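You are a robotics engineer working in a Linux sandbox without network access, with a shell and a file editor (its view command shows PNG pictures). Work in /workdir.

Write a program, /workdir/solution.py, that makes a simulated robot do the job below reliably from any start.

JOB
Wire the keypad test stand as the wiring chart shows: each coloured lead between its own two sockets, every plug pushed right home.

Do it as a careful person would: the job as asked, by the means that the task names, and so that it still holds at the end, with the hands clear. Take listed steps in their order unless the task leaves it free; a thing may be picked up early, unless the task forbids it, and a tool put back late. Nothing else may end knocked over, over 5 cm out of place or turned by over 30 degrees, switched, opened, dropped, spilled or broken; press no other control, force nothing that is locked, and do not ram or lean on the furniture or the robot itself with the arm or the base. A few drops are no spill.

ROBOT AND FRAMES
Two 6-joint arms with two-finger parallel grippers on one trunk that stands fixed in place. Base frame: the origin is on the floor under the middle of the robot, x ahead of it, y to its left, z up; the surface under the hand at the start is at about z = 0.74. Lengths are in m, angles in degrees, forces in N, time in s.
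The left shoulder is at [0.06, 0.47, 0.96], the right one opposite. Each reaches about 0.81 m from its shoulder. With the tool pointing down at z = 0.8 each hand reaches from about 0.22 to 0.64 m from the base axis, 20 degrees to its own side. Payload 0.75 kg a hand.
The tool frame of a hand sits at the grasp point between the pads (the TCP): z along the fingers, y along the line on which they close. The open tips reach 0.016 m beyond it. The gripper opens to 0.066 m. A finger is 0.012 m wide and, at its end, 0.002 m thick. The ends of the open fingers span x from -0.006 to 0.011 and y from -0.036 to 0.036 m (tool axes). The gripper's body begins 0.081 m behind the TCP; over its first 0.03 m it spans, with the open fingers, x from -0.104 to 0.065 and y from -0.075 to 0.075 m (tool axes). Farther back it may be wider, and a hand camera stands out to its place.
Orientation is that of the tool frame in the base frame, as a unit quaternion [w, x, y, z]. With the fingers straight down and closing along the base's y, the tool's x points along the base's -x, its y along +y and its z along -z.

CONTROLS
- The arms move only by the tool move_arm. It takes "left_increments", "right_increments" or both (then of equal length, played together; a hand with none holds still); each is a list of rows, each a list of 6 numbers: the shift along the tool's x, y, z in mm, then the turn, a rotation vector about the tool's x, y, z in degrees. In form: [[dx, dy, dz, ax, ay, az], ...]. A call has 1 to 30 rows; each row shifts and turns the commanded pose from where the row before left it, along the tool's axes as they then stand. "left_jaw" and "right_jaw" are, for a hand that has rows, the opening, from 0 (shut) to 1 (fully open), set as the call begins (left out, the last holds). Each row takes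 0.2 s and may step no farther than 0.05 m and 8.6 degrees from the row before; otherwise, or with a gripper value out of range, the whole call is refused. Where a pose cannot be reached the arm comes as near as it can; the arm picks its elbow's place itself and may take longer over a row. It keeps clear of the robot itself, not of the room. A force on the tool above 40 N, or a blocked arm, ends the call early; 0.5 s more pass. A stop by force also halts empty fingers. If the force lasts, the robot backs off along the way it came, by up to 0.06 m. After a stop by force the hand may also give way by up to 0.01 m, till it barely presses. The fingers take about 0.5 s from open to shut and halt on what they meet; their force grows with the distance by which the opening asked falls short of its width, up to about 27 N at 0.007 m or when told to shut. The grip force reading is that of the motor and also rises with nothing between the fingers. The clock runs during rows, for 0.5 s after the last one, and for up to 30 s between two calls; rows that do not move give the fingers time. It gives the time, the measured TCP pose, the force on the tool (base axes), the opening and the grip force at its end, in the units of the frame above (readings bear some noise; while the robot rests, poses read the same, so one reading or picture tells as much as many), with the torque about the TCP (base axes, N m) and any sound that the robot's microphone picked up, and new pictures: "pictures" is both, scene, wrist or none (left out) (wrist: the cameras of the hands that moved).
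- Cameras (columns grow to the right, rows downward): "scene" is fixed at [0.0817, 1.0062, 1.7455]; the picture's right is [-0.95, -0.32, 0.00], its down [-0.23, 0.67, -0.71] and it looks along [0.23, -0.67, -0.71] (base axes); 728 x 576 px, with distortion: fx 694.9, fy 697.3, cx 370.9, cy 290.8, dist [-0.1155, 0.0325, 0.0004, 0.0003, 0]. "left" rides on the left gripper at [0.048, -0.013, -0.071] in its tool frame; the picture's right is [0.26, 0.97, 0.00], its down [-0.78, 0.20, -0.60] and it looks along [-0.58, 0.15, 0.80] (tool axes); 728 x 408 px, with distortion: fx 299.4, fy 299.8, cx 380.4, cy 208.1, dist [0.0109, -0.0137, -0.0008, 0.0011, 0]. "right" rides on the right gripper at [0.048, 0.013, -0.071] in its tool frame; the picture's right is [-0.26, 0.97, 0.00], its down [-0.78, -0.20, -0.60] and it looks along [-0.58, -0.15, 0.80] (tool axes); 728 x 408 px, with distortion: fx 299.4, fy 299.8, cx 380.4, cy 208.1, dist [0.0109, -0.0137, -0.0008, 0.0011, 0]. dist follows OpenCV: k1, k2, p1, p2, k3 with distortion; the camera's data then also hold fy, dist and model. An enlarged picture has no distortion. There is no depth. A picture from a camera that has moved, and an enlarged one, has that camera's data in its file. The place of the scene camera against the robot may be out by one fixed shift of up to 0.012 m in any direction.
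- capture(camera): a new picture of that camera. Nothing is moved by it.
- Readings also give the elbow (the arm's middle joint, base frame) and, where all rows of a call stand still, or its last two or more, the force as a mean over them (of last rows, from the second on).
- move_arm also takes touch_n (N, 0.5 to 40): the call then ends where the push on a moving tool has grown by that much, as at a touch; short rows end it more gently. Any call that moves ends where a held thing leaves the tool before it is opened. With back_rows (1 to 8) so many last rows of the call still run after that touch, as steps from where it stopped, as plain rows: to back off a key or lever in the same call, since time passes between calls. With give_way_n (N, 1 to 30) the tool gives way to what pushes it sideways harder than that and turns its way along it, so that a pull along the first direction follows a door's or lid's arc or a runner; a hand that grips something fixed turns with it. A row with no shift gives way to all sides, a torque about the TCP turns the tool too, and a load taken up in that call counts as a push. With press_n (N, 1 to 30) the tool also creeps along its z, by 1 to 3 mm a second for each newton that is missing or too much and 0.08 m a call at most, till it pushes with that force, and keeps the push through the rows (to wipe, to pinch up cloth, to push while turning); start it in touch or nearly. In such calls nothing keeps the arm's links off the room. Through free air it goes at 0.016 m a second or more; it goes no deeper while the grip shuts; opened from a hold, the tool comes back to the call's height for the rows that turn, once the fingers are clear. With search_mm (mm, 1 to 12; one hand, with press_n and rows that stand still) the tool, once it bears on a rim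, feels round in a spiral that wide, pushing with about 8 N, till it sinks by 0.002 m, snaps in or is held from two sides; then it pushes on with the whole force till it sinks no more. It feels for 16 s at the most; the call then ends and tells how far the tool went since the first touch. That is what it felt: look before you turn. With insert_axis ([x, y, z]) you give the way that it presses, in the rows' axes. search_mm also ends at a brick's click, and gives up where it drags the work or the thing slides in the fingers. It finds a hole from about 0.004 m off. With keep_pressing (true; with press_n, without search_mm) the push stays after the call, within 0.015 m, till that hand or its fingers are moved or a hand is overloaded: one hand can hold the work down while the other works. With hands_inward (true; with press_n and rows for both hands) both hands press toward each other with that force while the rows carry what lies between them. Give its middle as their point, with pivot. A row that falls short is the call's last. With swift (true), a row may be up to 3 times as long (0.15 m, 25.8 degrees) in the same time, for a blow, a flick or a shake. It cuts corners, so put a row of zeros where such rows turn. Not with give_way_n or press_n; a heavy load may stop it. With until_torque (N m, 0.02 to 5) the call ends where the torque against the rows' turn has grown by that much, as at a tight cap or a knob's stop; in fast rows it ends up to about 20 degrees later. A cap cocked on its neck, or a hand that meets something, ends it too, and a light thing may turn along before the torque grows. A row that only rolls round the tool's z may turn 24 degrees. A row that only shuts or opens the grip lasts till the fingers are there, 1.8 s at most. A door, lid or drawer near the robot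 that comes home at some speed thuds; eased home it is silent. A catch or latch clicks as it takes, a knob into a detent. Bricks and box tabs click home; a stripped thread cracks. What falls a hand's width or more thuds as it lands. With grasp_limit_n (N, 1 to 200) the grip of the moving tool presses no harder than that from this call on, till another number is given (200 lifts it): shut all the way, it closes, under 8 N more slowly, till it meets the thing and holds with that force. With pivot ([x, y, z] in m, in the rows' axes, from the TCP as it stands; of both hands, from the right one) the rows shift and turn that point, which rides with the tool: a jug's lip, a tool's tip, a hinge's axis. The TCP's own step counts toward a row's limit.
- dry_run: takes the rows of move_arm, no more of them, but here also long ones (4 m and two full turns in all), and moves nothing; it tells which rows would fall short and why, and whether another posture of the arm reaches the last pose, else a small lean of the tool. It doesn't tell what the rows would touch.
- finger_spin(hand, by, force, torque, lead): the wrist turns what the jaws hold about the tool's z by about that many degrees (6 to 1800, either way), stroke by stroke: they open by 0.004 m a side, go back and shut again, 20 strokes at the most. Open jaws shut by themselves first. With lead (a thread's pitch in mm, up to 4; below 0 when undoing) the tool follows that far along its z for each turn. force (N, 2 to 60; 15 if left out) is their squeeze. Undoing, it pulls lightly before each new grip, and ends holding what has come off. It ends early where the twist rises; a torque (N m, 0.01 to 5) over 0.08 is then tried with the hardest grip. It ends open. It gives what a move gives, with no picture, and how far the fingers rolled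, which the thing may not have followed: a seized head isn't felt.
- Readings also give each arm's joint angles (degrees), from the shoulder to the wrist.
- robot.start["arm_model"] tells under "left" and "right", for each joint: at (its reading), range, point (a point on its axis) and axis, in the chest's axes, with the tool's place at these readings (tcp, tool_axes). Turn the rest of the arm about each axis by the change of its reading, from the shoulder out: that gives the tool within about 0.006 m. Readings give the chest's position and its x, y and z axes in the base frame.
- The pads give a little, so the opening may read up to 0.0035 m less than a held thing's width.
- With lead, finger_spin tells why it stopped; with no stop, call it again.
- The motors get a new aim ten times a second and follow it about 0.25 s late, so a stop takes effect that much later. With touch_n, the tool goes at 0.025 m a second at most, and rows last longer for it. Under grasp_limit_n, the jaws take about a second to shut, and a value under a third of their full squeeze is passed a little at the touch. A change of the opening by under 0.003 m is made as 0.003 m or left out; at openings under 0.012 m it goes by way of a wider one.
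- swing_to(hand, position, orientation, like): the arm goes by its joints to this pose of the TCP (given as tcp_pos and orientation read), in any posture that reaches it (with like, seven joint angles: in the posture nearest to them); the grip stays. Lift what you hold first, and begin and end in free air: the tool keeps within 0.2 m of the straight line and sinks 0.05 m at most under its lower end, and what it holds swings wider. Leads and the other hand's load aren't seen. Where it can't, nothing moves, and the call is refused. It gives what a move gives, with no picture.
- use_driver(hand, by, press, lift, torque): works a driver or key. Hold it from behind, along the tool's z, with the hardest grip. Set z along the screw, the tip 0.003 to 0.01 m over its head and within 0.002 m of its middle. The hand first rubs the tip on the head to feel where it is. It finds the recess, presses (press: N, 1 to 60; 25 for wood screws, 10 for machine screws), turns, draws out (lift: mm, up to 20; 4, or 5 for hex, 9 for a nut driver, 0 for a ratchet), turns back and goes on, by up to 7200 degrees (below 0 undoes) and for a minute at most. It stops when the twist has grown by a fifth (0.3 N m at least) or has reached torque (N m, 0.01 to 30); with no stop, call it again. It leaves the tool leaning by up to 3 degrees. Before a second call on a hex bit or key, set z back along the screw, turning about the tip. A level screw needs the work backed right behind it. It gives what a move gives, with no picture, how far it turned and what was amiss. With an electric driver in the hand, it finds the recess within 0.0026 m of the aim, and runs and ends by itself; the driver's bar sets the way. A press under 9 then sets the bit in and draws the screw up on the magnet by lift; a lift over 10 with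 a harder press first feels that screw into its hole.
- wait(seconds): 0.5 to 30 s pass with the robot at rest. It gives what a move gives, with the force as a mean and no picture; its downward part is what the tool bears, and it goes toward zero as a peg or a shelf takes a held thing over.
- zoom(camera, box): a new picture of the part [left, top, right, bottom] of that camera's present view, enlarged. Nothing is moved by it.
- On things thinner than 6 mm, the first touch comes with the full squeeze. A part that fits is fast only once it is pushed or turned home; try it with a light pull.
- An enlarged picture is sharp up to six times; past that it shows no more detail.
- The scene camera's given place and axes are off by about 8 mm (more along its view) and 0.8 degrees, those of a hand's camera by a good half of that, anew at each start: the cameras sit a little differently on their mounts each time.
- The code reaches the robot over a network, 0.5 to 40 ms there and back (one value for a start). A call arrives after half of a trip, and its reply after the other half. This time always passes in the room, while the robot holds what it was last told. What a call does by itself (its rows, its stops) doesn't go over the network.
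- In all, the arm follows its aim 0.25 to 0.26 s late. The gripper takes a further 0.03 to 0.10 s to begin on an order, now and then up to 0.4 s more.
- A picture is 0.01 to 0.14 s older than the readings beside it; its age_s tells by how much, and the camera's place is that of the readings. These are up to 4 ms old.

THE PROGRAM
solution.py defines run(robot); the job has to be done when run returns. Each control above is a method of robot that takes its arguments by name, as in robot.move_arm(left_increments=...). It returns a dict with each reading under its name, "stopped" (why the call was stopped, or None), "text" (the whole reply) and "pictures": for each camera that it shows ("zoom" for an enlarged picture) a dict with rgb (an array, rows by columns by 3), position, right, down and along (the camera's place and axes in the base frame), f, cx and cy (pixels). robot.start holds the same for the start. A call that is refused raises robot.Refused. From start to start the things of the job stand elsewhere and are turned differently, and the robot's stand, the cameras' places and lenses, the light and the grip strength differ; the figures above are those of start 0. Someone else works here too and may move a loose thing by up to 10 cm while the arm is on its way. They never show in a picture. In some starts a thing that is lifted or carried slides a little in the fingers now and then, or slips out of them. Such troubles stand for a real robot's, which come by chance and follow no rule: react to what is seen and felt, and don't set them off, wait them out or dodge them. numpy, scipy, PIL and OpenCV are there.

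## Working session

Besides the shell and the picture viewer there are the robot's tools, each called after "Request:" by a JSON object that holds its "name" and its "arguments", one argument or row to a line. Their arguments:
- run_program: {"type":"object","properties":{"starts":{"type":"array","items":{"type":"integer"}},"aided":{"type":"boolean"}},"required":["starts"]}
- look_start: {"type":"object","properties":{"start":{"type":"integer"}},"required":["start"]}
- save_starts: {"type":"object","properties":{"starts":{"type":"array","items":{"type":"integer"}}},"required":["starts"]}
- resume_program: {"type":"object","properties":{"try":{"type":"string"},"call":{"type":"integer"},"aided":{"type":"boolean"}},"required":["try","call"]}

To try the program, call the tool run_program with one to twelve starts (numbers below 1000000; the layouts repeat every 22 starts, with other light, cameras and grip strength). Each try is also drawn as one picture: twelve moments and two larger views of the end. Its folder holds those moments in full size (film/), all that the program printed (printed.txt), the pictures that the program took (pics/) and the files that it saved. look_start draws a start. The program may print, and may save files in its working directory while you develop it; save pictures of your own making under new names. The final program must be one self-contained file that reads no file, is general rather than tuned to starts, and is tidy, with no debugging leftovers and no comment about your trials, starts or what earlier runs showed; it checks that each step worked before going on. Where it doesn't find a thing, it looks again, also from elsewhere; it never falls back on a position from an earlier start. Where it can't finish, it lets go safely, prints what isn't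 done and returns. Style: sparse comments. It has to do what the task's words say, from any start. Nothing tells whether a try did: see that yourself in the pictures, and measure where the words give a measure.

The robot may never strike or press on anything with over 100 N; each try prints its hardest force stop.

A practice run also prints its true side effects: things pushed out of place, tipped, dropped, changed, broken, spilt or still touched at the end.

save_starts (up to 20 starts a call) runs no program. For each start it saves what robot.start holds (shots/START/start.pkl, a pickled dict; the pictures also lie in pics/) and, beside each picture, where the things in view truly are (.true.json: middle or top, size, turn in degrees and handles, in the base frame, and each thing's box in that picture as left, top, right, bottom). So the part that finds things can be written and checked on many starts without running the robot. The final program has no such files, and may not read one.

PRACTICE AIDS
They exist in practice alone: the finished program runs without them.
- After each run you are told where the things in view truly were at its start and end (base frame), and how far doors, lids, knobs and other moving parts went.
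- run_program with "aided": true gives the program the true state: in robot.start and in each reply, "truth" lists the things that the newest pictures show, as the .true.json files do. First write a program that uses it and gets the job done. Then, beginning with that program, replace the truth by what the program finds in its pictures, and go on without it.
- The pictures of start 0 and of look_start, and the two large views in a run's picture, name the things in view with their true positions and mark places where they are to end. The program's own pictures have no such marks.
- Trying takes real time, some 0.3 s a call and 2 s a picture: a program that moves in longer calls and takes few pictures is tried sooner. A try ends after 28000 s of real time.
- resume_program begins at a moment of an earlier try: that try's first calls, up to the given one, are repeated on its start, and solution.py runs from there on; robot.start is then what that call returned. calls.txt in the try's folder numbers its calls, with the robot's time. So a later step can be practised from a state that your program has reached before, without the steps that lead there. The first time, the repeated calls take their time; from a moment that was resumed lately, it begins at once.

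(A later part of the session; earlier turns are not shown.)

```bash
cd /workdir && cat dev/main.py
```

```text
class Job:
    def __init__(self, robot):
        self.stand = np.array([0.5, 0.08, 0.74, 0])
        self.arms = [Arm(robot, name, self.stand) for name in ('left', 'right')]
        self.views, self.wiring, self.plugged, self.reaches = [], {}, set(), {}
        self.lying = {colour: [] for colour in COLOURS}
        self.attempts, self.holding, self.under, self.firm = [], None, set(), set()
        self.false, self.out, self.tries, self.tows, self.caught = [], set(self.arms), Counter(), Counter(), set()

    def use(self, arm):
        for other in [a for a in self.arms if a in self.out and a is not arm]:
            other.forget()
            other.move((np.array([0.28, 0.38 * other.side, 1.0]) - self.stand[:3], tool_axes()), step=0.048)
        self.out = {arm}
        return arm

    # Finding the stand, the chart and the plugs

    def refit(self):
        def cost(x):
            self.stand[:] = x[:4]
            for arm, offset in zip(self.arms, x[4:].reshape(2, 6)):
                arm.offset = offset.copy()
            e = [[(x[2] - 0.74) / 0.003, x[3] / 3], (x[4:].reshape(2, 6) / np.radians([0.5, 0.5, 0.5, 2.5, 2.5, 2.5])).ravel()]
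            for arm, q, seen, angle in self.views:
                cam = arm.camera(q=q)
                e += [(cam.p - seen.p) / 0.0015, rotation_vector(cam.R @ seen.R.T) / angle]
            return np.concatenate(e)
        for arm in self.arms:
            arm.forget()
        x = np.concatenate([self.stand] + [arm.offset for arm in self.arms])
        e = cost(least_squares(cost, x, loss='soft_l1', f_scale=2, x_scale='jac', max_nfev=6).x)
        say('refit', self.stand, [np.degrees(a.offset).round(2).tolist() for a in self.arms], 'last', (e[-6:] * ([1.5] * 3 + [np.degrees(self.views[-1][3])] * 3)).round(1))

    def socket_view(self, arm, pose):
        arm.forget()
        pic = arm.move(pose, jaw=0, step=0.048, rest=2, look=True)
        found = find_sockets(arm.camera(pic))
        say('found', list(found))
        if len(found) < 7:
            return False
        cam, error = pose_from_sockets(arm.camera(pic), found)
        if error > 2:
            return False
        ids = sorted(found)
        zooms = [arm.zoom(SOCKETS[group], 22, cam) for group in (ids[:len(ids) // 2], ids[len(ids) // 2:])]
        cam, count = fit_rings(cam, [(z, arm.unhidden(z)) for z in zooms], ids, SOCKETS[ids].mean(0), np.array([0.01] * 3 + [0.1] * 3))
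        if count < 150:
            return False
        self.views.append((arm, arm.q, cam, 0.007))
        self.refit()
        return True

    def calibrate(self, arm):
        s = self.use(arm).side
        for y, z, opening in ((0.13, 0.24, 0.04), (0.05, 0.3, 0.034), (0.2, 0.3, 0.046)):
            arm.move(([-0.1, s * y, z], tool_axes(-14 * s, 45)), jaw=opening, step=0.048)
            if arm.calibrate_mount(arm.picture([215, 80, 535, 260])):
                break
        else:
            raise Failed('the %s camera could not be calibrated' % arm.name)
        good = 0
        for x, y, z, yaw, tilt in ((-0.15, 0.08, 0.2, 14, 30), (-0.13, 0.02, 0.15, 22, 36), (-0.2, 0.06, 0.22, 10, 38), (-0.14, 0.14, 0.16, 30, 36),
                                   (-0.09, 0.1, 0.22, 20, 24), (-0.14, 0.2, 0.24, 30, 30), (-0.2, 0.14, 0.2, 22, 38), (-0.14, -0.04, 0.24, 0, 32)):
            pose = [x, s * y, z], tool_axes(-s * yaw, tilt)
            good += strain(arm, *pose) < np.inf and self.socket_view(arm, pose)
            if good == 2:
                return
        if not good:
            raise Failed('the sockets were not found')

    def read_wiring(self, arm):
        for x, y, z, tilt in ((-0.13, 0.06, 0.4, 46), (-0.08, 0.0, 0.38, 44), (-0.1, 0.12, 0.36, 52)):
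            self.use(arm).move(([x, arm.side * y, z], tool_axes(-10 * arm.side, tilt)), jaw=0, step=0.048)
            wiring = read_chart(arm.camera(arm.zoom([[0.25, 0.3, 0.21], [0.25, -0.32, 0.21]], 10)))
            say('wiring', wiring)
            if wiring:
                return wiring
        raise Failed('the wiring chart could not be read')

    def table_mask(self, arm, cam):
        usable = arm.unhidden(cam.pic)
        for lo, hi in BOXES[:2] + [plug_box(s) for s in self.plugged]:
            corners = np.array([[x, y, max(z, 0)] for x in (lo[0], hi[0]) for y in (lo[1], hi[1]) for z in (lo[2], hi[2])])
            cv2.fillConvexPoly(usable, cv2.convexHull(np.clip(cam.px(corners), -9000, 9000).round().astype(np.int32)), 0)
        return usable

    def plugs_in(self, arm, pic, colour, centre, reach):
        cam = arm.camera(pic)
        usable = self.table_mask(arm, cam)
        grid = table_grid(max(centre[0] - reach, -0.32), min(centre[0] + reach, 0.2), max(centre[1] - reach, -0.49), centre[1] + reach)
        found = [f for f in find_plugs(cam, colour, grid, usable) if -0.44 < f[1][1] < 0.5 and on_table(cam, usable, *f[1:])]
        say('   plugs', colour, [(round(f[0], 2), f[1][:2].round(3).tolist(), round(heading(f[2]))) for f in found])
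        return [(score, c + axis * BODY_L / 2, axis) for score, c, axis in found
                if score > 0.75 and all(np.linalg.norm(c - f) > 0.02 for k, f in self.false if k == colour)]

    def look_down(self, centre, arm=None):
        def options():
            for a in [arm] if arm else self.arms:
                for tilt in (0, -15, 12, 24):
                    R = tool_axes(0, tilt)
                    pose = np.r_[centre[:2], 0] - R @ [-0.075, 0, 0.2], R
                    yield min(strain(a, *pose), 50 - tilt) + (tilt + 15) / 20 + 2 * (a not in self.out), a, pose
        _, arm, pose = min(options(), key=lambda o: o[0])
        self.use(arm).forget()
        return arm, arm.move(pose, jaw=0.066, step=0.048, rest=1, look=True)

    def overview(self, centre, colours, arm=None):
        arm, pic = self.look_down(centre, arm)
        return {colour: self.plugs_in(arm, pic, colour, centre, 0.26) for colour in colours}

    def survey(self, arm, places):
        for y in places:
            for colour, found in self.overview(np.array([-0.08, y]), COLOURS, arm).items():
                self.lying[colour] = distinct(self.lying[colour] + found)[:2]

    def find_crossings(self):
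        bends = {c: np.mean([origin - axis * 0.13 for _, origin, axis in plugs], 0) for c, plugs in self.lying.items() if plugs}
        for a, b in combinations(bends, 2):
            if (abs(bends[a] - bends[b]) < [0.15, 0.11, 1]).all():
                arm, pic = self.look_down([max(bends[a][0], bends[b][0]) - 0.015, (bends[a][1] + bends[b][1]) / 2])
                lower = lower_lead(pic['rgb'], self.table_mask(arm, arm.camera(pic)), (a, b))
                say('crossing', a, b, 'lower', lower, 'call', arm.robot.n)
                if lower:
                    self.under.add((lower, a if lower == b else b))

    def open_sockets(self, colour):
        return [s for s in sorted(self.wiring) if self.wiring[s] == colour and s not in self.plugged]

    def search(self, colour):
        wanted = len(self.open_sockets(colour))
        known = [origin - axis * BODY_L / 2 for _, origin, axis in self.lying[colour]]
        last = np.mean(known, 0)[:2] if known else np.array([-0.08, SOCKET_Y[self.open_sockets(colour)].mean()])
        sweep = [np.array([x, y]) for x, ys in ((-0.08, np.arange(-0.35, 0.5, 0.12)), (0.04, (0.42, 0.33, -0.33)), (-0.19, (0.3, 0.1, -0.1, -0.3))) for y in ys]
        found = []
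        for k, place in enumerate([last] + sorted((p for p in sweep if np.linalg.norm(p - last) > 0.04), key=lambda p: np.linalg.norm(p - last))):
            found = distinct(self.overview(place, [colour])[colour] + found)[:wanted]
            sure = sum(f[0] > 0.95 for f in found)
            if sure == wanted or (sure and k >= 2) or (found and k >= 4):
                break
        self.lying[colour] = found
        return found

    def follow(self, colour, origin, axis):
        arm, pic = self.look_down(origin - axis * 0.075)
        _, origin, axis = min(self.plugs_in(arm, pic, colour, origin, 0.06), key=lambda f: np.linalg.norm(f[1] - origin), default=(0, origin, axis))
        cam = arm.camera(pic)
        usable = self.table_mask(arm, cam)
        return origin, trace_cord(cam, usable, colour, origin, axis), cam, foreign(cam.rgb, colour, 1.1) * usable

    def pinned(self, colour, origin, axis, socket):
        """Whether the cord runs under a finished lead that it would drag along to this socket."""
        ys = origin[1] - axis[1] * np.array([0, 0.14])
        for other in COLOURS:
            ends = SOCKET_Y[[s for s in self.plugged if self.wiring[s] == other]]
            if len(ends) == 2 and abs(ends - SOCKET_Y[socket]).min() > 0.1 and ys.min() < ends.max() + 0.04 and ys.max() > ends.min() - 0.04:
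                _, cord, cam, _ = self.follow(colour, origin, axis)
                mask = cv2.morphologyEx((colour_mask(cam.rgb, other, 0.4) > 0.9).astype(np.uint8), cv2.MORPH_OPEN, disc(2))
                say('   pinned?', other, last_cover(cam, cord, mask))
                if last_cover(cam, cord, mask) > BODY_L + 0.012:
                    return True
        return False

    # Choosing

    def reach(self, arm, socket, tilt):
        near = frozenset(s for s in self.plugged if abs(s - socket) == 1)
        if (arm, socket, tilt, near) not in self.reaches:
            self.reaches[arm, socket, tilt, near] = best_roll(arm, nominal_hold(tilt), socket, near)
        return self.reaches[arm, socket, tilt, near]

    def ways(self, origin, axis, socket):
        out = []
        for arm in self.arms:
            for tilt in TILTS:
                cost = pick_cost(arm, origin, axis, tilt, self.plugged) + 0.5 * sum(f == (socket, arm, tilt) for f in self.attempts)
                if cost < np.inf:
                    out += [(cost + self.reach(arm, socket, tilt)[0], arm, tilt, True), (cost + DETOUR, arm, tilt, False)]
        return sorted(out, key=lambda w: w[0])

    def stranded(self, colour, plugs):
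        """The plug that no hand can take, or that its mate would drag against the stand's corner."""
        for _, origin, axis in sorted(plugs, key=lambda f: abs(f[1][1])):
            beside = len(plugs) == 2 and origin[0] > 0 and abs(origin[1]) < 0.33
            if beside or not self.ways(origin, axis, self.open_sockets(colour)[0]):
                return origin, axis
        return None

    def anchors(self, colour):
        return [SOCKETS[s] - FORWARD * 0.045 for s in self.plugged if self.wiring[s] == colour]

    def pinches(self, cord, cam, others, cover):
        for stretch in cord[3:28:2]:
            if stretch.shown and stretch.point[0] > -0.24:
                way = 1 if stretch.axis[0] > -0.2 else -1
                crowd = covered(cam, others, stretch.point, stretch.axis, (-0.008, 0.009), 0.015, UP)
                for arm, tilt in product(self.arms, (8, 20)):
                    cost = 0.5 * pick_cost(arm, *pinch(stretch.point, way * stretch.axis, tilt), self.plugged) + 0.02 * tilt + 0.3 * (arm not in self.out)
                    if cost < np.inf:
                        yield cost + 15 * crowd + 10 * stretch.back + 6 * (stretch.back < cover + 0.015), stretch, way, arm, tilt

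    def tow_plans(self, colour, origin, cord, cam, others):
        angles, cover = np.radians(np.arange(60, 301, 15)), last_cover(cam, cord, others)
        pulls = np.vstack([np.stack([np.cos(angles), np.sin(angles), 0 * angles], 1) * far for far in (0.05, 0.08, 0.11, 0.14, 0.18, 0.22)])
        for first, stretch, way, arm, tilt in sorted(self.pinches(cord, cam, others, cover), key=lambda p: p[0])[:4]:
            targets, need, plans = stretch.point + pulls, max(0.05, (cover + 0.02) * (stretch.back > cover)), []
            for target, end, scrapes in zip(targets, *trail(stretch, targets, origin * [1, 1, 0] + UP * CORD_R)):
                if -0.25 < target[0] < -0.08 and all(np.linalg.norm(target - a) < 0.3 - stretch.back for a in self.anchors(colour)):
                    axis = unit(end - target)
                    cost = (8 * covered(cam, others, end, axis, (-0.01, 0.04), 0.02, UP) + 40 * max(0, need - np.linalg.norm(end - origin)) + 6 * scrapes
                            + 40 * max(0, end[0] + 0.06) + (heading(axis) / 70) ** 2 + 3 * np.linalg.norm(target - stretch.point))
                    plans.append((first + cost, target, end + UP * (BODY_R - CORD_R), axis))
            for cost, target, end, axis in sorted(plans, key=lambda p: p[0])[:8]:
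                after = min([w[0] for w in self.ways(end, axis, self.open_sockets(colour)[0])] + [12])
                cost += 0.3 * after + 0.3 * pick_cost(arm, *pinch(target, way * axis, tilt), self.plugged)
                if cost < np.inf:
                    yield cost, arm, stretch.point, way * stretch.axis, tilt, grip_pose(*pinch(target, way * axis, tilt)), (1, end, axis)

    def tangle(self, plugs, k, socket, sockets):
        other = plugs[1 - k][1]
        end = dragged(other, socket)
        buried = np.linalg.norm(end - other) > 0.02 and any(abs(SOCKET_Y[s] - end[1]) < 0.05 for s in self.plugged)
        passes = (SOCKET_Y[socket] - other[1]) * (1 - 2 * k) < 0.01
        return 3 * buried + 2 * passes + 1.5 * (socket != sockets[k])

    def choose(self, colour, plugs):
        sockets, options = self.open_sockets(colour), []
        left = frame(unit(sum(f[2] for f in plugs) + FORWARD * 0.1))[:, 1]
        plugs = sorted(plugs, key=lambda f: -f[1] @ left)
        for k, (score, origin, axis) in enumerate(plugs):
            for socket in sockets:
                extra = 5 * np.linalg.norm(origin - SOCKETS[socket]) + 5 * max(0, 1.15 - score)
                extra += self.tangle(plugs, k, socket, sockets) if len(plugs) == 2 else 0
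                options += [(0.3 * cost + extra, origin, axis, socket, *way) for cost, *way in self.ways(origin, axis, socket)[:1]]
        say('   options', [(round(float(o[0]), 2), o[1][:2].round(3).tolist(), o[3], o[4].name, o[5], o[6]) for o in options])
        return min(options, key=lambda o: o[0])[1:]

    def next_colour(self):
        def cost(colour):
            ys = SOCKET_Y[[s for s in self.wiring if self.wiring[s] == colour]]
            others = [o for c in COLOURS if c != colour and self.open_sockets(c) for _, o, _ in self.lying[c]]
            covers = sum(np.clip((0.045 - abs(o[1] - ys).min()) / 0.02, 0, 1) + 0.6 * (ys.min() - 0.02 < o[1] < ys.max() + 0.02) for o in others)
            hidden = sum(score < 1.1 for score, _, _ in self.lying[colour])
            buried = any(lower == colour and self.open_sockets(upper) for lower, upper in self.under)
            return 6 * buried + covers + 0.4 * hidden + 0.8 * (self.arms[int(ys.mean() + self.stand[1] < 0.03)] not in self.out)
        todo = [c for c in COLOURS if self.open_sockets(c) and self.tries[c] < 12]
        return min(todo, key=lambda c: (self.tries[c] // 4, len(self.open_sockets(c)), cost(c)), default=None)

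    # Handling a plug

    def hover(self, arm, colour, origin, axis, tilt):
        self.use(arm)
< truncated lines 254-371 >
...1])
        self.lower(arm, way[0])

    def set_down(self, arm, socket, way):
        (colour, tilt), start = self.holding, arm.pose()[0]
        others = [o - a * k for c in COLOURS if c != colour and self.open_sockets(c) for _, o, a in self.lying[c] for k in (0, 0.04, 0.09)]
        others += [SOCKETS[s] - FORWARD * k for s in self.plugged for k in (0.05, 0.09, 0.13)]

        def cost(spot):
            crowd = sum(max(0, 0.045 - np.linalg.norm((spot - FORWARD * 0.018 - o)[:2])) for o in others) * 60
            taut = sum(max(0, np.linalg.norm(spot - FORWARD * 0.04 - a) - 0.22) for a in self.anchors(colour)) * 300
            direct = min([w[0] for w in self.ways(spot, FORWARD, socket) if w[3]] + [20 + 30 * abs(spot[1] - SOCKET_Y[socket])])
            return crowd + taut + direct + min(pick_cost(arm, spot, FORWARD, tilt, self.plugged), 100) + 3 * np.linalg.norm(spot - start)
        low, high = sorted((start[1], SOCKET_Y[socket]))
        spot = min((np.array([x, y, BODY_R]) for x in (-0.08, -0.12, -0.16) for y in np.arange(low - 0.06, high + 0.07, 0.03)), key=cost)
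        pose = grip_pose(spot, FORWARD, tilt)
        say('   set down', spot, cost(spot))
        self.carry(arm, *way, shifted(pose, UP * (CARRY_Z - 0.01)))
        self.lying[colour] = [(1, spot, FORWARD)]
        self.lower(arm, pose)

    def held_plug(self, arm, zoom, colour, held):
        self.check_hold(arm)
        cam, usable = arm.in_hand(zoom), arm.unhidden(zoom)
        fit = fit_plug(cam, colour, guesses(*held, HELD), np.array([0.004, 0.0007, 0.003, 0.025, 0.12]), usable)
        say('   held', held[0] * 1000, held[1], '->', fit.origin * 1000, fit.axis, fit.count, '%.2f' % fit.share)
        if fit.count < 35 or fit.share < 0.5:
            raise Failed('the %s plug sits badly in the fingers' % colour)
        if draped(cam, usable, colour, fit.origin, fit.axis):
            raise Failed('another cord hangs on the %s plug' % colour)
        return fit.origin, fit.axis

    def sight(self, arm, socket, held, pic=None):
        p, R = arm.pose()
        zoom = arm.zoom([p + R @ (held[0] - held[1] * (BODY_L + 0.012)), SOCKETS[socket] + [0, 0, 0.008]], 24)
        cam, views = arm.camera(zoom), [(zoom, arm.unhidden(zoom))]
        shift, score = socket_shift(cam, socket, 0.01 if pic else 0.003)
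        cam, count = fit_rings(cam.at(cam.R, cam.p - shift), views, [socket], SOCKETS[socket], np.array([0.004 if pic else 0.001, 0.003, 0.003] + [0.008] * 3))
        say('   shift', shift * 1000, '%.2f' % score, count)
        if score < (0.4 if pic else 0.3) or count < 35:
            return zoom, False
        if pic:
            which = [s for s in range(11) if abs(SOCKET_Y[s] - SOCKET_Y[socket]) < 0.16]
            cam = fit_rings(cam, views + [(pic, arm.unhidden(pic))], which, SOCKETS[socket], np.array([0.002] * 3 + [0.008] * 3))[0]
            self.views.append((arm, arm.q, cam, 0.015))
        arm.stands_at(cam)
        return zoom, True

    def tip(self, arm, held, socket):
        p, R = arm.pose()
        tip = p + R @ (held[0] + held[1] * PIN_L) - SOCKETS[socket]
        say('      tip', (tip * 1000).round(1), np.degrees(R @ held[1])[1:].round(1), 'F', arm.force, arm.heard, [(t['centre'], t['yaw'], t['tilt']) for t in arm.reply.get('truth', []) if t['name'].endswith('plug') and t['centre'][2] > 0.765 and t['centre'][0] > self.stand[0] - 0.05 and abs(t['centre'][1] - self.stand[1] - SOCKET_Y[socket]) < 0.02])
        return tip

    def stroke(self, arm, held, pose, lag, force, aside, twist=0):
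        """Aims so far beyond the pose that the soft joints deliver this force along the socket's axis."""
        to_base, q = turn('z', self.stand[3]) @ arm.twist.T, arm.joints(*pose, arm.q)[0]
        _, R, J = arm.fk(q + arm.offset)
        wrench = np.r_[to_base @ np.r_[force, aside], np.cross(R @ held[0], to_base @ FORWARD * force) + UP * twist]
        arm.shove(q + lag + J.T @ wrench / STIFFNESS)

    def push_home(self, arm, held, socket, roll, lag, strokes=STROKES):
        """Pushes harder and harder until the plug snaps in, and then once more."""
        trim, arm.heard = np.array([0, -2.]), ''
        tip = self.tip(arm, held, socket)
        for force, y, z in strokes:
            snapped, on_rim = 'snap' in arm.heard, tip[0] < 0.003 and force > (10 if arm.force[0] < -12 else 15)
            if on_rim or tip[0] > PIN_L + 0.005 or abs(tip[1:]).max() > 0.006:
                break
            aside = np.clip(-1500 * tip[1:], -3, 3) + [y, z]
            self.stroke(arm, held, socket_pose(held, socket, roll, min(tip[0], PIN_L) + 0.002), lag, force, aside + trim, -0.09 * y)
            say('   push', force, y, z, 't', arm.reply['t'], trim)
            if not arm.reply['stopped']:
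                trim = np.clip(trim + 0.6 * (arm.force[1:] + aside - [1.5 * arm.side, 0]), -8, 8)
            tip = self.tip(arm, held, socket)
            if snapped:
                break
        depth = min(tip[0], PIN_L)
        self.stroke(arm, held, socket_pose(held, socket, roll, depth), lag, 0, [0, 0])
        say('   rest', self.tip(arm, held, socket))
        if 'snap' in arm.heard and depth > 0.006:
            self.firm.add(socket)
        return depth

    def pull_out(self, arm, held, socket, roll, lag, tilt):
        arm.heard = ''
        for force in (8, 14, 19, 23, 26):
            self.stroke(arm, held, socket_pose(held, socket, roll, 0.006), lag, -force, [0, 0])
            say('   PULL OUT', force)
            if self.tip(arm, held, socket)[0] < 0:
                self.check_hold(arm)
                self.plugged.discard(socket)
                self.holding = self.wiring[socket], tilt
                clear = socket_pose(held, socket, roll, -0.045)
                self.set_down(arm, socket, [clear, shifted(clear, UP * 0.03)])
                return self.caught.add(self.wiring[socket])
        self.stroke(arm, held, socket_pose(held, socket, roll, PIN_L), lag, 0, [0, 0])
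        self.let_go(arm)

    def bring(self, arm, way, pose):
        arrival = [shifted(pose, [-0.008, 0, 0.035]), pose]
        self.carry(arm, *way, *arrival)
        for height in (0.1, 0.14, None):
            p, R = arm.pose()
            behind = (p - pose[0]) * [0, 1, 0]
            if abs(behind[1]) < 0.013:
                return
            say('SNAG', behind, arm.force)
            if not height:
                raise Failed('the lead is caught')
            # A loop that hangs on the plug slides off its tail once the plug is ahead of the loop's sockets.
            slack = unit(behind) * 0.07
            self.carry(arm, *[shifted(pose, by) for by in (slack + [-0.02, 0, 0.04], slack + [0, 0, height], slack + [0.07, 0, height],
                                                           [0.07, 0, height] - slack / 3, [0, 0, height])], *arrival)

    def insert(self, arm, colour, socket, held, way):
        roll, misses = best_roll(arm, held, socket, self.plugged)[1], 0

        def at(depth):
            return shifted(socket_pose(held, socket, roll, depth), AIMS[misses])
        self.bring(arm, way, at(-0.032))
        for aside in (0, 0, 0.004, -0.004, 0, 0.007):
            pic = arm.creep(shifted(peephole(arm, held, socket, at(-0.021)), [0, aside, 0]), look=True)
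            zoom, seen = self.sight(arm, socket, held, pic)
            held = self.held_plug(arm, zoom, colour, held)
            say('   first', self.tip(arm, held, socket))
            if socket_cost(arm, held, socket, roll, self.plugged) == np.inf:
                cost, roll = best_roll(arm, held, socket, self.plugged)
                if cost == np.inf:
                    raise Failed('the %s plug cannot be put in as it is held' % colour)
                arm.move(at(-0.032), step=0.008)
            elif seen:
                arm.creep(at(-0.009))
                held = self.held_plug(arm, self.sight(arm, socket, held)[0], colour, held)
                for depth in (-0.004, -0.0025, -0.0018, -0.0012):
                    arm.creep(at(depth), step=0.004, rest=0)
                    if abs(self.tip(arm, held, socket) - AIMS[misses])[1:].max() < 0.0007 and depth > -0.003:
                        break
                lag = arm.aim - arm.q
                arm.creep(at(0.0035), step=0.003, rest=0)
                if self.push_home(arm, held, socket, roll, lag) > 0.006:
                    self.plugged.add(socket)
                    self.let_go(arm)
                    return self.refit()
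                say('MISS')
                misses = (misses + 1) % len(AIMS)
                self.carry(arm, shifted(at(-0.012), [0, 0, 0.003]), shifted(at(-0.032), [0, 0, 0.004]))
        raise Failed('the %s plug would not go into its socket' % colour)

    def wire(self, colour):
        plugs = self.search(colour)
        if not plugs:
            self.false = []
            for socket in self.open_sockets(colour):
                self.make_sure(socket)
            raise Failed('no loose %s plug was found' % colour)
        if plug := self.stranded(colour, plugs):
            return self.tow(colour, *plug)
        origin, axis, socket, arm, tilt, direct = self.choose(colour, plugs)
        may_tow = self.tows[colour] < 2 or (self.tows[colour] + self.tries[colour]) % 3 > 0
        if may_tow and (colour in self.caught or self.pinned(colour, origin, axis, socket)):
            return self.tow(colour, origin, axis)
        held, way = self.pick(arm, colour, origin, axis, tilt, may_tow)
        if not held:
            return
        self.attempts.append((socket, arm, tilt))
        self.lying[colour] = [(score, dragged(o, socket), a) for score, o, a in plugs if o is not origin]
        self.false = []
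        try:
            if not direct:
                self.tries[colour] += 1
                return self.set_down(arm, socket, way[1:])
            self.insert(arm, colour, socket, held, way[1:])
        except Failed:
            say('PUT BACK')
            if self.holding:
                self.caught.add(colour)
                self.lying[colour] = plugs
                self.put_back(arm, way)
            raise
        self.tows[colour] = 0
        if socket not in self.firm:
            self.make_sure(socket)

    # Checking

    def make_sure(self, socket):
        """Looks at the plug in this socket and pushes it again until no gap is left. Returns whether it is home."""
        colour = self.wiring[socket]
        ways = sorted(((self.reach(a, socket, t)[0] + ((t - 17) / 15) ** 2 + (a not in self.out), a, t) for a in self.arms for t in TILTS), key=lambda w: w[0])
        pushes = 0
        for cost, arm, tilt in ways[:5]:
            if cost == np.inf:
                break
            held, roll = nominal_hold(tilt), self.reach(arm, socket, tilt)[1]
            pose = socket_pose(held, socket, roll, PIN_L)
            self.use(arm).forget()
            far = np.linalg.norm(arm.pose()[0] - backed(pose, HOVER)[0]) > 0.12
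            arm.move(*[backed(pose, d) for d in (0.09, HOVER)[not far:]], jaw=0.04, rest=1)
            zoom = arm.zoom(SOCKETS[socket] + [[0.005, 0, 0.008], [-0.055, 0, 0]], 24)
            cam, usable = arm.camera(zoom), arm.unhidden(zoom)
            fit = fit_plug(cam, colour, guesses(SOCKETS[socket], FORWARD, SEATED), np.array([0.004, 0.004, 0.002, 0.04, 0.02]), usable)
            gap, contrast = plug_gap(cam, usable, fit.origin, fit.axis)
            say('   seated', socket, colour, arm.name, tilt, fit.count, '%.2f' % fit.share, ((fit.origin - SOCKETS[socket]) * 1000).round(1), fit.axis.round(3), 'gap %.1f %.2f' % (gap * 1000, contrast), 'call', arm.robot.n)
            if fit.count < 40 or fit.share < 0.45:
                if socket_shift(cam, socket, 0.006)[1] > 0.6:
                    self.plugged.discard(socket)
                    self.firm.discard(socket)
                    return False
                continue
            self.plugged.add(socket)
            gap, sharp = max(gap, 0) if contrast > 0.15 else 0, contrast > 0.15 and fit.share > 0.8
            if socket in self.firm and gap < (0.0007 if sharp else 0.003):
                return True
            arm.shift = SOCKETS[socket] - FORWARD * gap - fit.origin
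            pose = socket_pose(held, socket, roll, PIN_L - gap)
            arm.creep(backed(pose, 0.016), jaw=0.024, step=0.012, rest=0)
            arm.creep(pose, step=0.006, rest=0)
            lag = arm.aim - arm.q
            arm.send(STILL, jaw=0)
            say('   regrip', arm.opening)
            if 0.009 < arm.opening < 0.0142:
                if pushes >= 2 and socket not in self.firm and gap > 0.0013:
                    self.tries[colour] += 1
                    return self.pull_out(arm, held, socket, roll, lag, tilt)
                light = socket in self.firm and not pushes and gap < 0.002
                self.firm.discard(socket)
                self.push_home(arm, held, socket, roll, lag, STROKES[1:5] if light else STROKES)
                if gap < (0.002 if light else 0.0013) and contrast > 0.15:
                    self.firm.add(socket)
                pushes += 1
            self.let_go(arm)
        return False

    def wire_all(self):
        while colour := self.next_colour():
            say('=====', colour, self.open_sockets(colour), 'call', self.arms[0].robot.n)
            self.attempt(self.wire, colour)
            say(self.arms[0].robot.dump() or '')
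            if sum(self.tries.values()) > 11: say(1 / 0)

    def attempt(self, step, what):
        try:
            return step(what)
        except Failed as trouble:
            say('TROUBLE', trouble)
            self.tries[self.wiring.get(what, what)] += 1
            self.get_clear()

    def get_clear(self):
        for arm in self.out:
            p, R = arm.pose()
            if self.holding and p[0] < -0.06:
                with suppress(Failed):
                    arm.move((np.r_[p[:2], 0.03], R), step=0.01)
            for _ in range(2):
                with suppress(Failed):
                    self.let_go(arm)
                    break

    def work(self):
        left, right = self.arms
        self.calibrate(right)
        self.survey(right, (-0.05, -0.19, -0.33))
        self.calibrate(left)
        self.wiring = self.read_wiring(left)
        self.survey(left, (0.38, 0.23, 0.09))
        self.find_crossings()
        say('lying', {c: [(round(s, 2), (o[:2] * 1000).round().tolist(), round(heading(a))) for s, o, a in v] for c, v in self.lying.items()})
        for _ in range(3):
            self.wire_all()
            say('===== check', 'call', self.arms[0].robot.n)
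            home = {s for s in sorted(self.plugged, reverse=right in self.out) if self.attempt(self.make_sure, s)}
            if home == set(self.wiring):
                break
        self.use(None)
        say('DONE', sorted(home), self.tries)

def run(robot):
    robot = Spy(robot)
    try:
        Job(robot).work()
    except Exception:
        say(traceback.format_exc())
    robot.dump()
```

```bash
cd /workdir && sed -n 252,374p dev/main.py
```

```text
    def hover(self, arm, colour, origin, axis, tilt):
        self.use(arm)
        for first in (True, False, False, False):
            pose = grip_pose(origin, axis, tilt)
            pic = arm.move(*[backed(pose, d) for d in (0.1, HOVER)[not first:]], jaw=0.04, step=0.04, rest=1, look=True)
            found = self.plugs_in(arm, pic, colour, origin, 0.075)
            _, seen, along = min(found, key=lambda f: np.linalg.norm(f[1] - origin) - 0.1 * f[0], default=(0, origin, axis))
            if np.linalg.norm(seen - along * BODY_L / 2 - origin + axis * BODY_L / 2) < 0.022:
                zoom = arm.zoom([seen + along * (PIN_L + 0.004), seen - along * (BODY_L + 0.018)], 26)
                cam, usable = arm.camera(zoom), arm.unhidden(zoom)
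                fit = fit_plug(cam, colour, guesses(seen, along, LYING), np.array([0.004, 0.004, 0.002, 0.1, 0.012]), usable)
                say('   lying', fit)
                if fit.count < 45 or fit.share < 0.5:
                    self.false.append((colour, seen - along * BODY_L / 2))
                    break
                if np.linalg.norm(fit.origin - origin) < 0.02 and fit.axis @ axis > 0.92:
                    return fit.origin, fit.axis, cam, clutter(cam, usable, colour, fit.origin, fit.axis)
                seen, along = fit.origin, fit.axis
            origin, axis = np.r_[seen[:2], BODY_R], unit(along * [1, 1, 0])
            if pick_cost(arm, origin, axis, tilt, self.plugged) == np.inf:
                self.lying[colour] = [(1, origin, axis)]
                if not self.ways(origin, axis, self.open_sockets(colour)[0]):
                    self.caught.add(colour)
                break
        raise Failed('the %s plug does not lie as it was seen' % colour)

    def entry(self, origin, axis, tilt, cam, mask):
        """Where along the plug, and how wide open, the fingers come down beside it without taking in another cord."""
        pose, grip = grip_pose(origin, axis, tilt), grip_offset(tilt)

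        def crowd(back, opening):
            return covered(cam, mask, origin, axis, (back - 0.007, back + 0.008), opening / 2 + 0.003, -pose[1][:, 2])

        def cost(way):
            ahead, opening = way
            room = min(clearance(*backed(shifted(pose, axis * ahead), d), opening, self.plugged) for d in (0, 0.016))
            return (crowd(grip - ahead, opening) + 0.2 * crowd(grip, opening) + 0.03 * crowding(room + 0.003)
                    + max(3.5 * ahead, -5 * ahead) + (OPENING - opening) * 8)
        ahead, opening = min(product(np.arange(-4, 6) * 0.007, (OPENING, 0.021)), key=cost)
        say('   pick', origin.round(4), axis.round(3), 'ahead %.3f' % ahead, opening, 'crowd %.2f -> %.2f' % (crowd(grip, OPENING), crowd(grip - ahead, opening)))
        return ahead, opening, crowd(grip - ahead, opening) > 0.14

    def grip(self, arm, pose, opening, entry=None):
        if entry:
            arm.creep(backed(entry, 0.035), backed(entry, 0.016), jaw=opening, step=0.012, rest=0)
            arm.creep(backed(entry, 0.0015), backed(pose, 0.0015), step=0.006, rest=0)
        else:
            arm.creep(backed(pose, 0.016), jaw=opening, step=0.012, rest=0)
        arm.creep(backed(pose, -0.0007), step=0.006, rest=0)
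        if (arm.pose()[0] - pose[0])[2] > 0.001 and arm.force[2] < 4:
            arm.creep(backed(pose, -0.001), rest=0)
        arm.send(STILL, jaw=0)
        say('   closed', arm.opening, arm.reply[arm.name + '_grasp_force'], (arm.pose()[0] - pose[0]) * 1000)

    def pick(self, arm, colour, origin, axis, tilt, may_tow):
        """Returns how the plug is held and the way up from the table, or nothing where it had better be towed first."""
        origin, axis, cam, mask = self.hover(arm, colour, origin, axis, tilt)
        pose, level = grip_pose(origin, axis, tilt), unit(axis * [1, 1, 0])
        ahead, opening, crowded = self.entry(origin, axis, tilt, cam, mask)
        if (crowded and may_tow) or clearance(*pose, 0.022, self.plugged) < -0.001:
            return self.tow(colour, origin, level), None
        self.grip(arm, pose, opening, shifted(pose, level * ahead) if ahead else None)
        if not 0.009 < arm.opening < 0.0142:
            raise Failed('the %s plug was missed' % colour)
        here, self.holding = arm.pose(), (colour, tilt)
        under = covered(cam, mask, origin, axis, (-PIN_L, grip_offset(tilt)), BODY_R, -pose[1][:, 2]) > 0.1 and ahead <= 0
        way = [here, shifted(here, UP * 0.005 - level * 0.03 if under else [-0.008, 0, 0.014])]
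        way.append(shifted(way[-1], [-0.008, 0, CARRY_Z - 0.02]))
        if way[-1][0][0] > -0.075:
            way.append((np.r_[-0.085, way[-1][0][1:]], here[1]))
        origin, axis = in_tool(here, origin, axis)
        return (origin * [1, 0, 1], unit(axis * [1, 0, 1])), way

    def tow(self, colour, origin, axis):
        """Draws a plug into the open by its cord."""
        self.caught.discard(colour)
        self.tows[colour] += 1
        self.tries[colour] += self.tows[colour] > 2
        origin, *view = self.follow(colour, origin, axis)
        plan = min(self.tow_plans(colour, origin, *view), key=lambda p: p[0], default=None)
        say('   TOW', origin.round(3), 'cover', last_cover(view[1], view[0], view[2]), 'call', self.arms[0].robot.n, plan and (round(plan[0], 2), plan[1].name, plan[2].round(3), round(heading(plan[3])), plan[4], plan[5][0].round(3), plan[6][1].round(3), round(heading(plan[6][2]))))
        if not plan:
            self.false.append((colour, origin - axis * BODY_L / 2))
            raise Failed('the %s cord cannot be taken' % colour)
        _, arm, point, along, tilt, end, plug = plan
        pic = self.use(arm).move(*[backed(grip_pose(*pinch(point, along, tilt)), d) for d in (0.1, HOVER)], jaw=0.04, rest=1, look=True)
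        point = centre_on_cord(arm.camera(pic), arm.unhidden(pic), colour, point, along)
        if point is None:
            raise Failed('the %s cord does not lie as it was seen' % colour)
        self.grip(arm, grip_pose(*pinch(point, along, tilt)), 0.018)
        if arm.opening > 0.007:
            raise Failed('the %s cord was missed' % colour)
        self.lying[colour] = [plug] + [f for f in self.lying[colour] if np.linalg.norm(f[1] - origin) > 0.03][:1]
        arm.move(shifted(arm.pose(), UP * 0.04), shifted(end, UP * 0.04), step=0.02)
        self.lower(arm, end)

    def carry(self, arm, *poses):
        arm.move(*poses, step=0.024)
        self.check_hold(arm)

    def check_hold(self, arm):
        if arm.opening < 0.008:
            self.holding = None
            raise Failed('the plug slipped out')

    def let_go(self, arm):
        p, R = backed(arm.pose(), 0.045)
        self.holding = None
        arm.move((p, R), (np.r_[p[:2], max(p[2], 0.11)], R), jaw=max(arm.opening, 0.024), wait=2, step=0.025)

    def lower(self, arm, pose):
        arm.move(shifted(pose, UP * 0.016), step=0.02)
        arm.creep(shifted(pose, UP * 0.003), step=0.006, rest=0)
        self.let_go(arm)

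    def put_back(self, arm, way):
        """Goes back the way it came, which also undoes a loop that was caught on the way."""
        p, R = arm.pose()
        clear = [(p - FORWARD * 0.015, R), (np.r_[p[0] - 0.03, p[1], max(p[2], CARRY_Z + 0.02)], R)] if p[0] > -0.07 and abs(p[1]) < 0.26 else []
        self.carry(arm, *clear, *way[:1:-1])
        self.lower(arm, way[0])

    def set_down(self, arm, socket, way):
```

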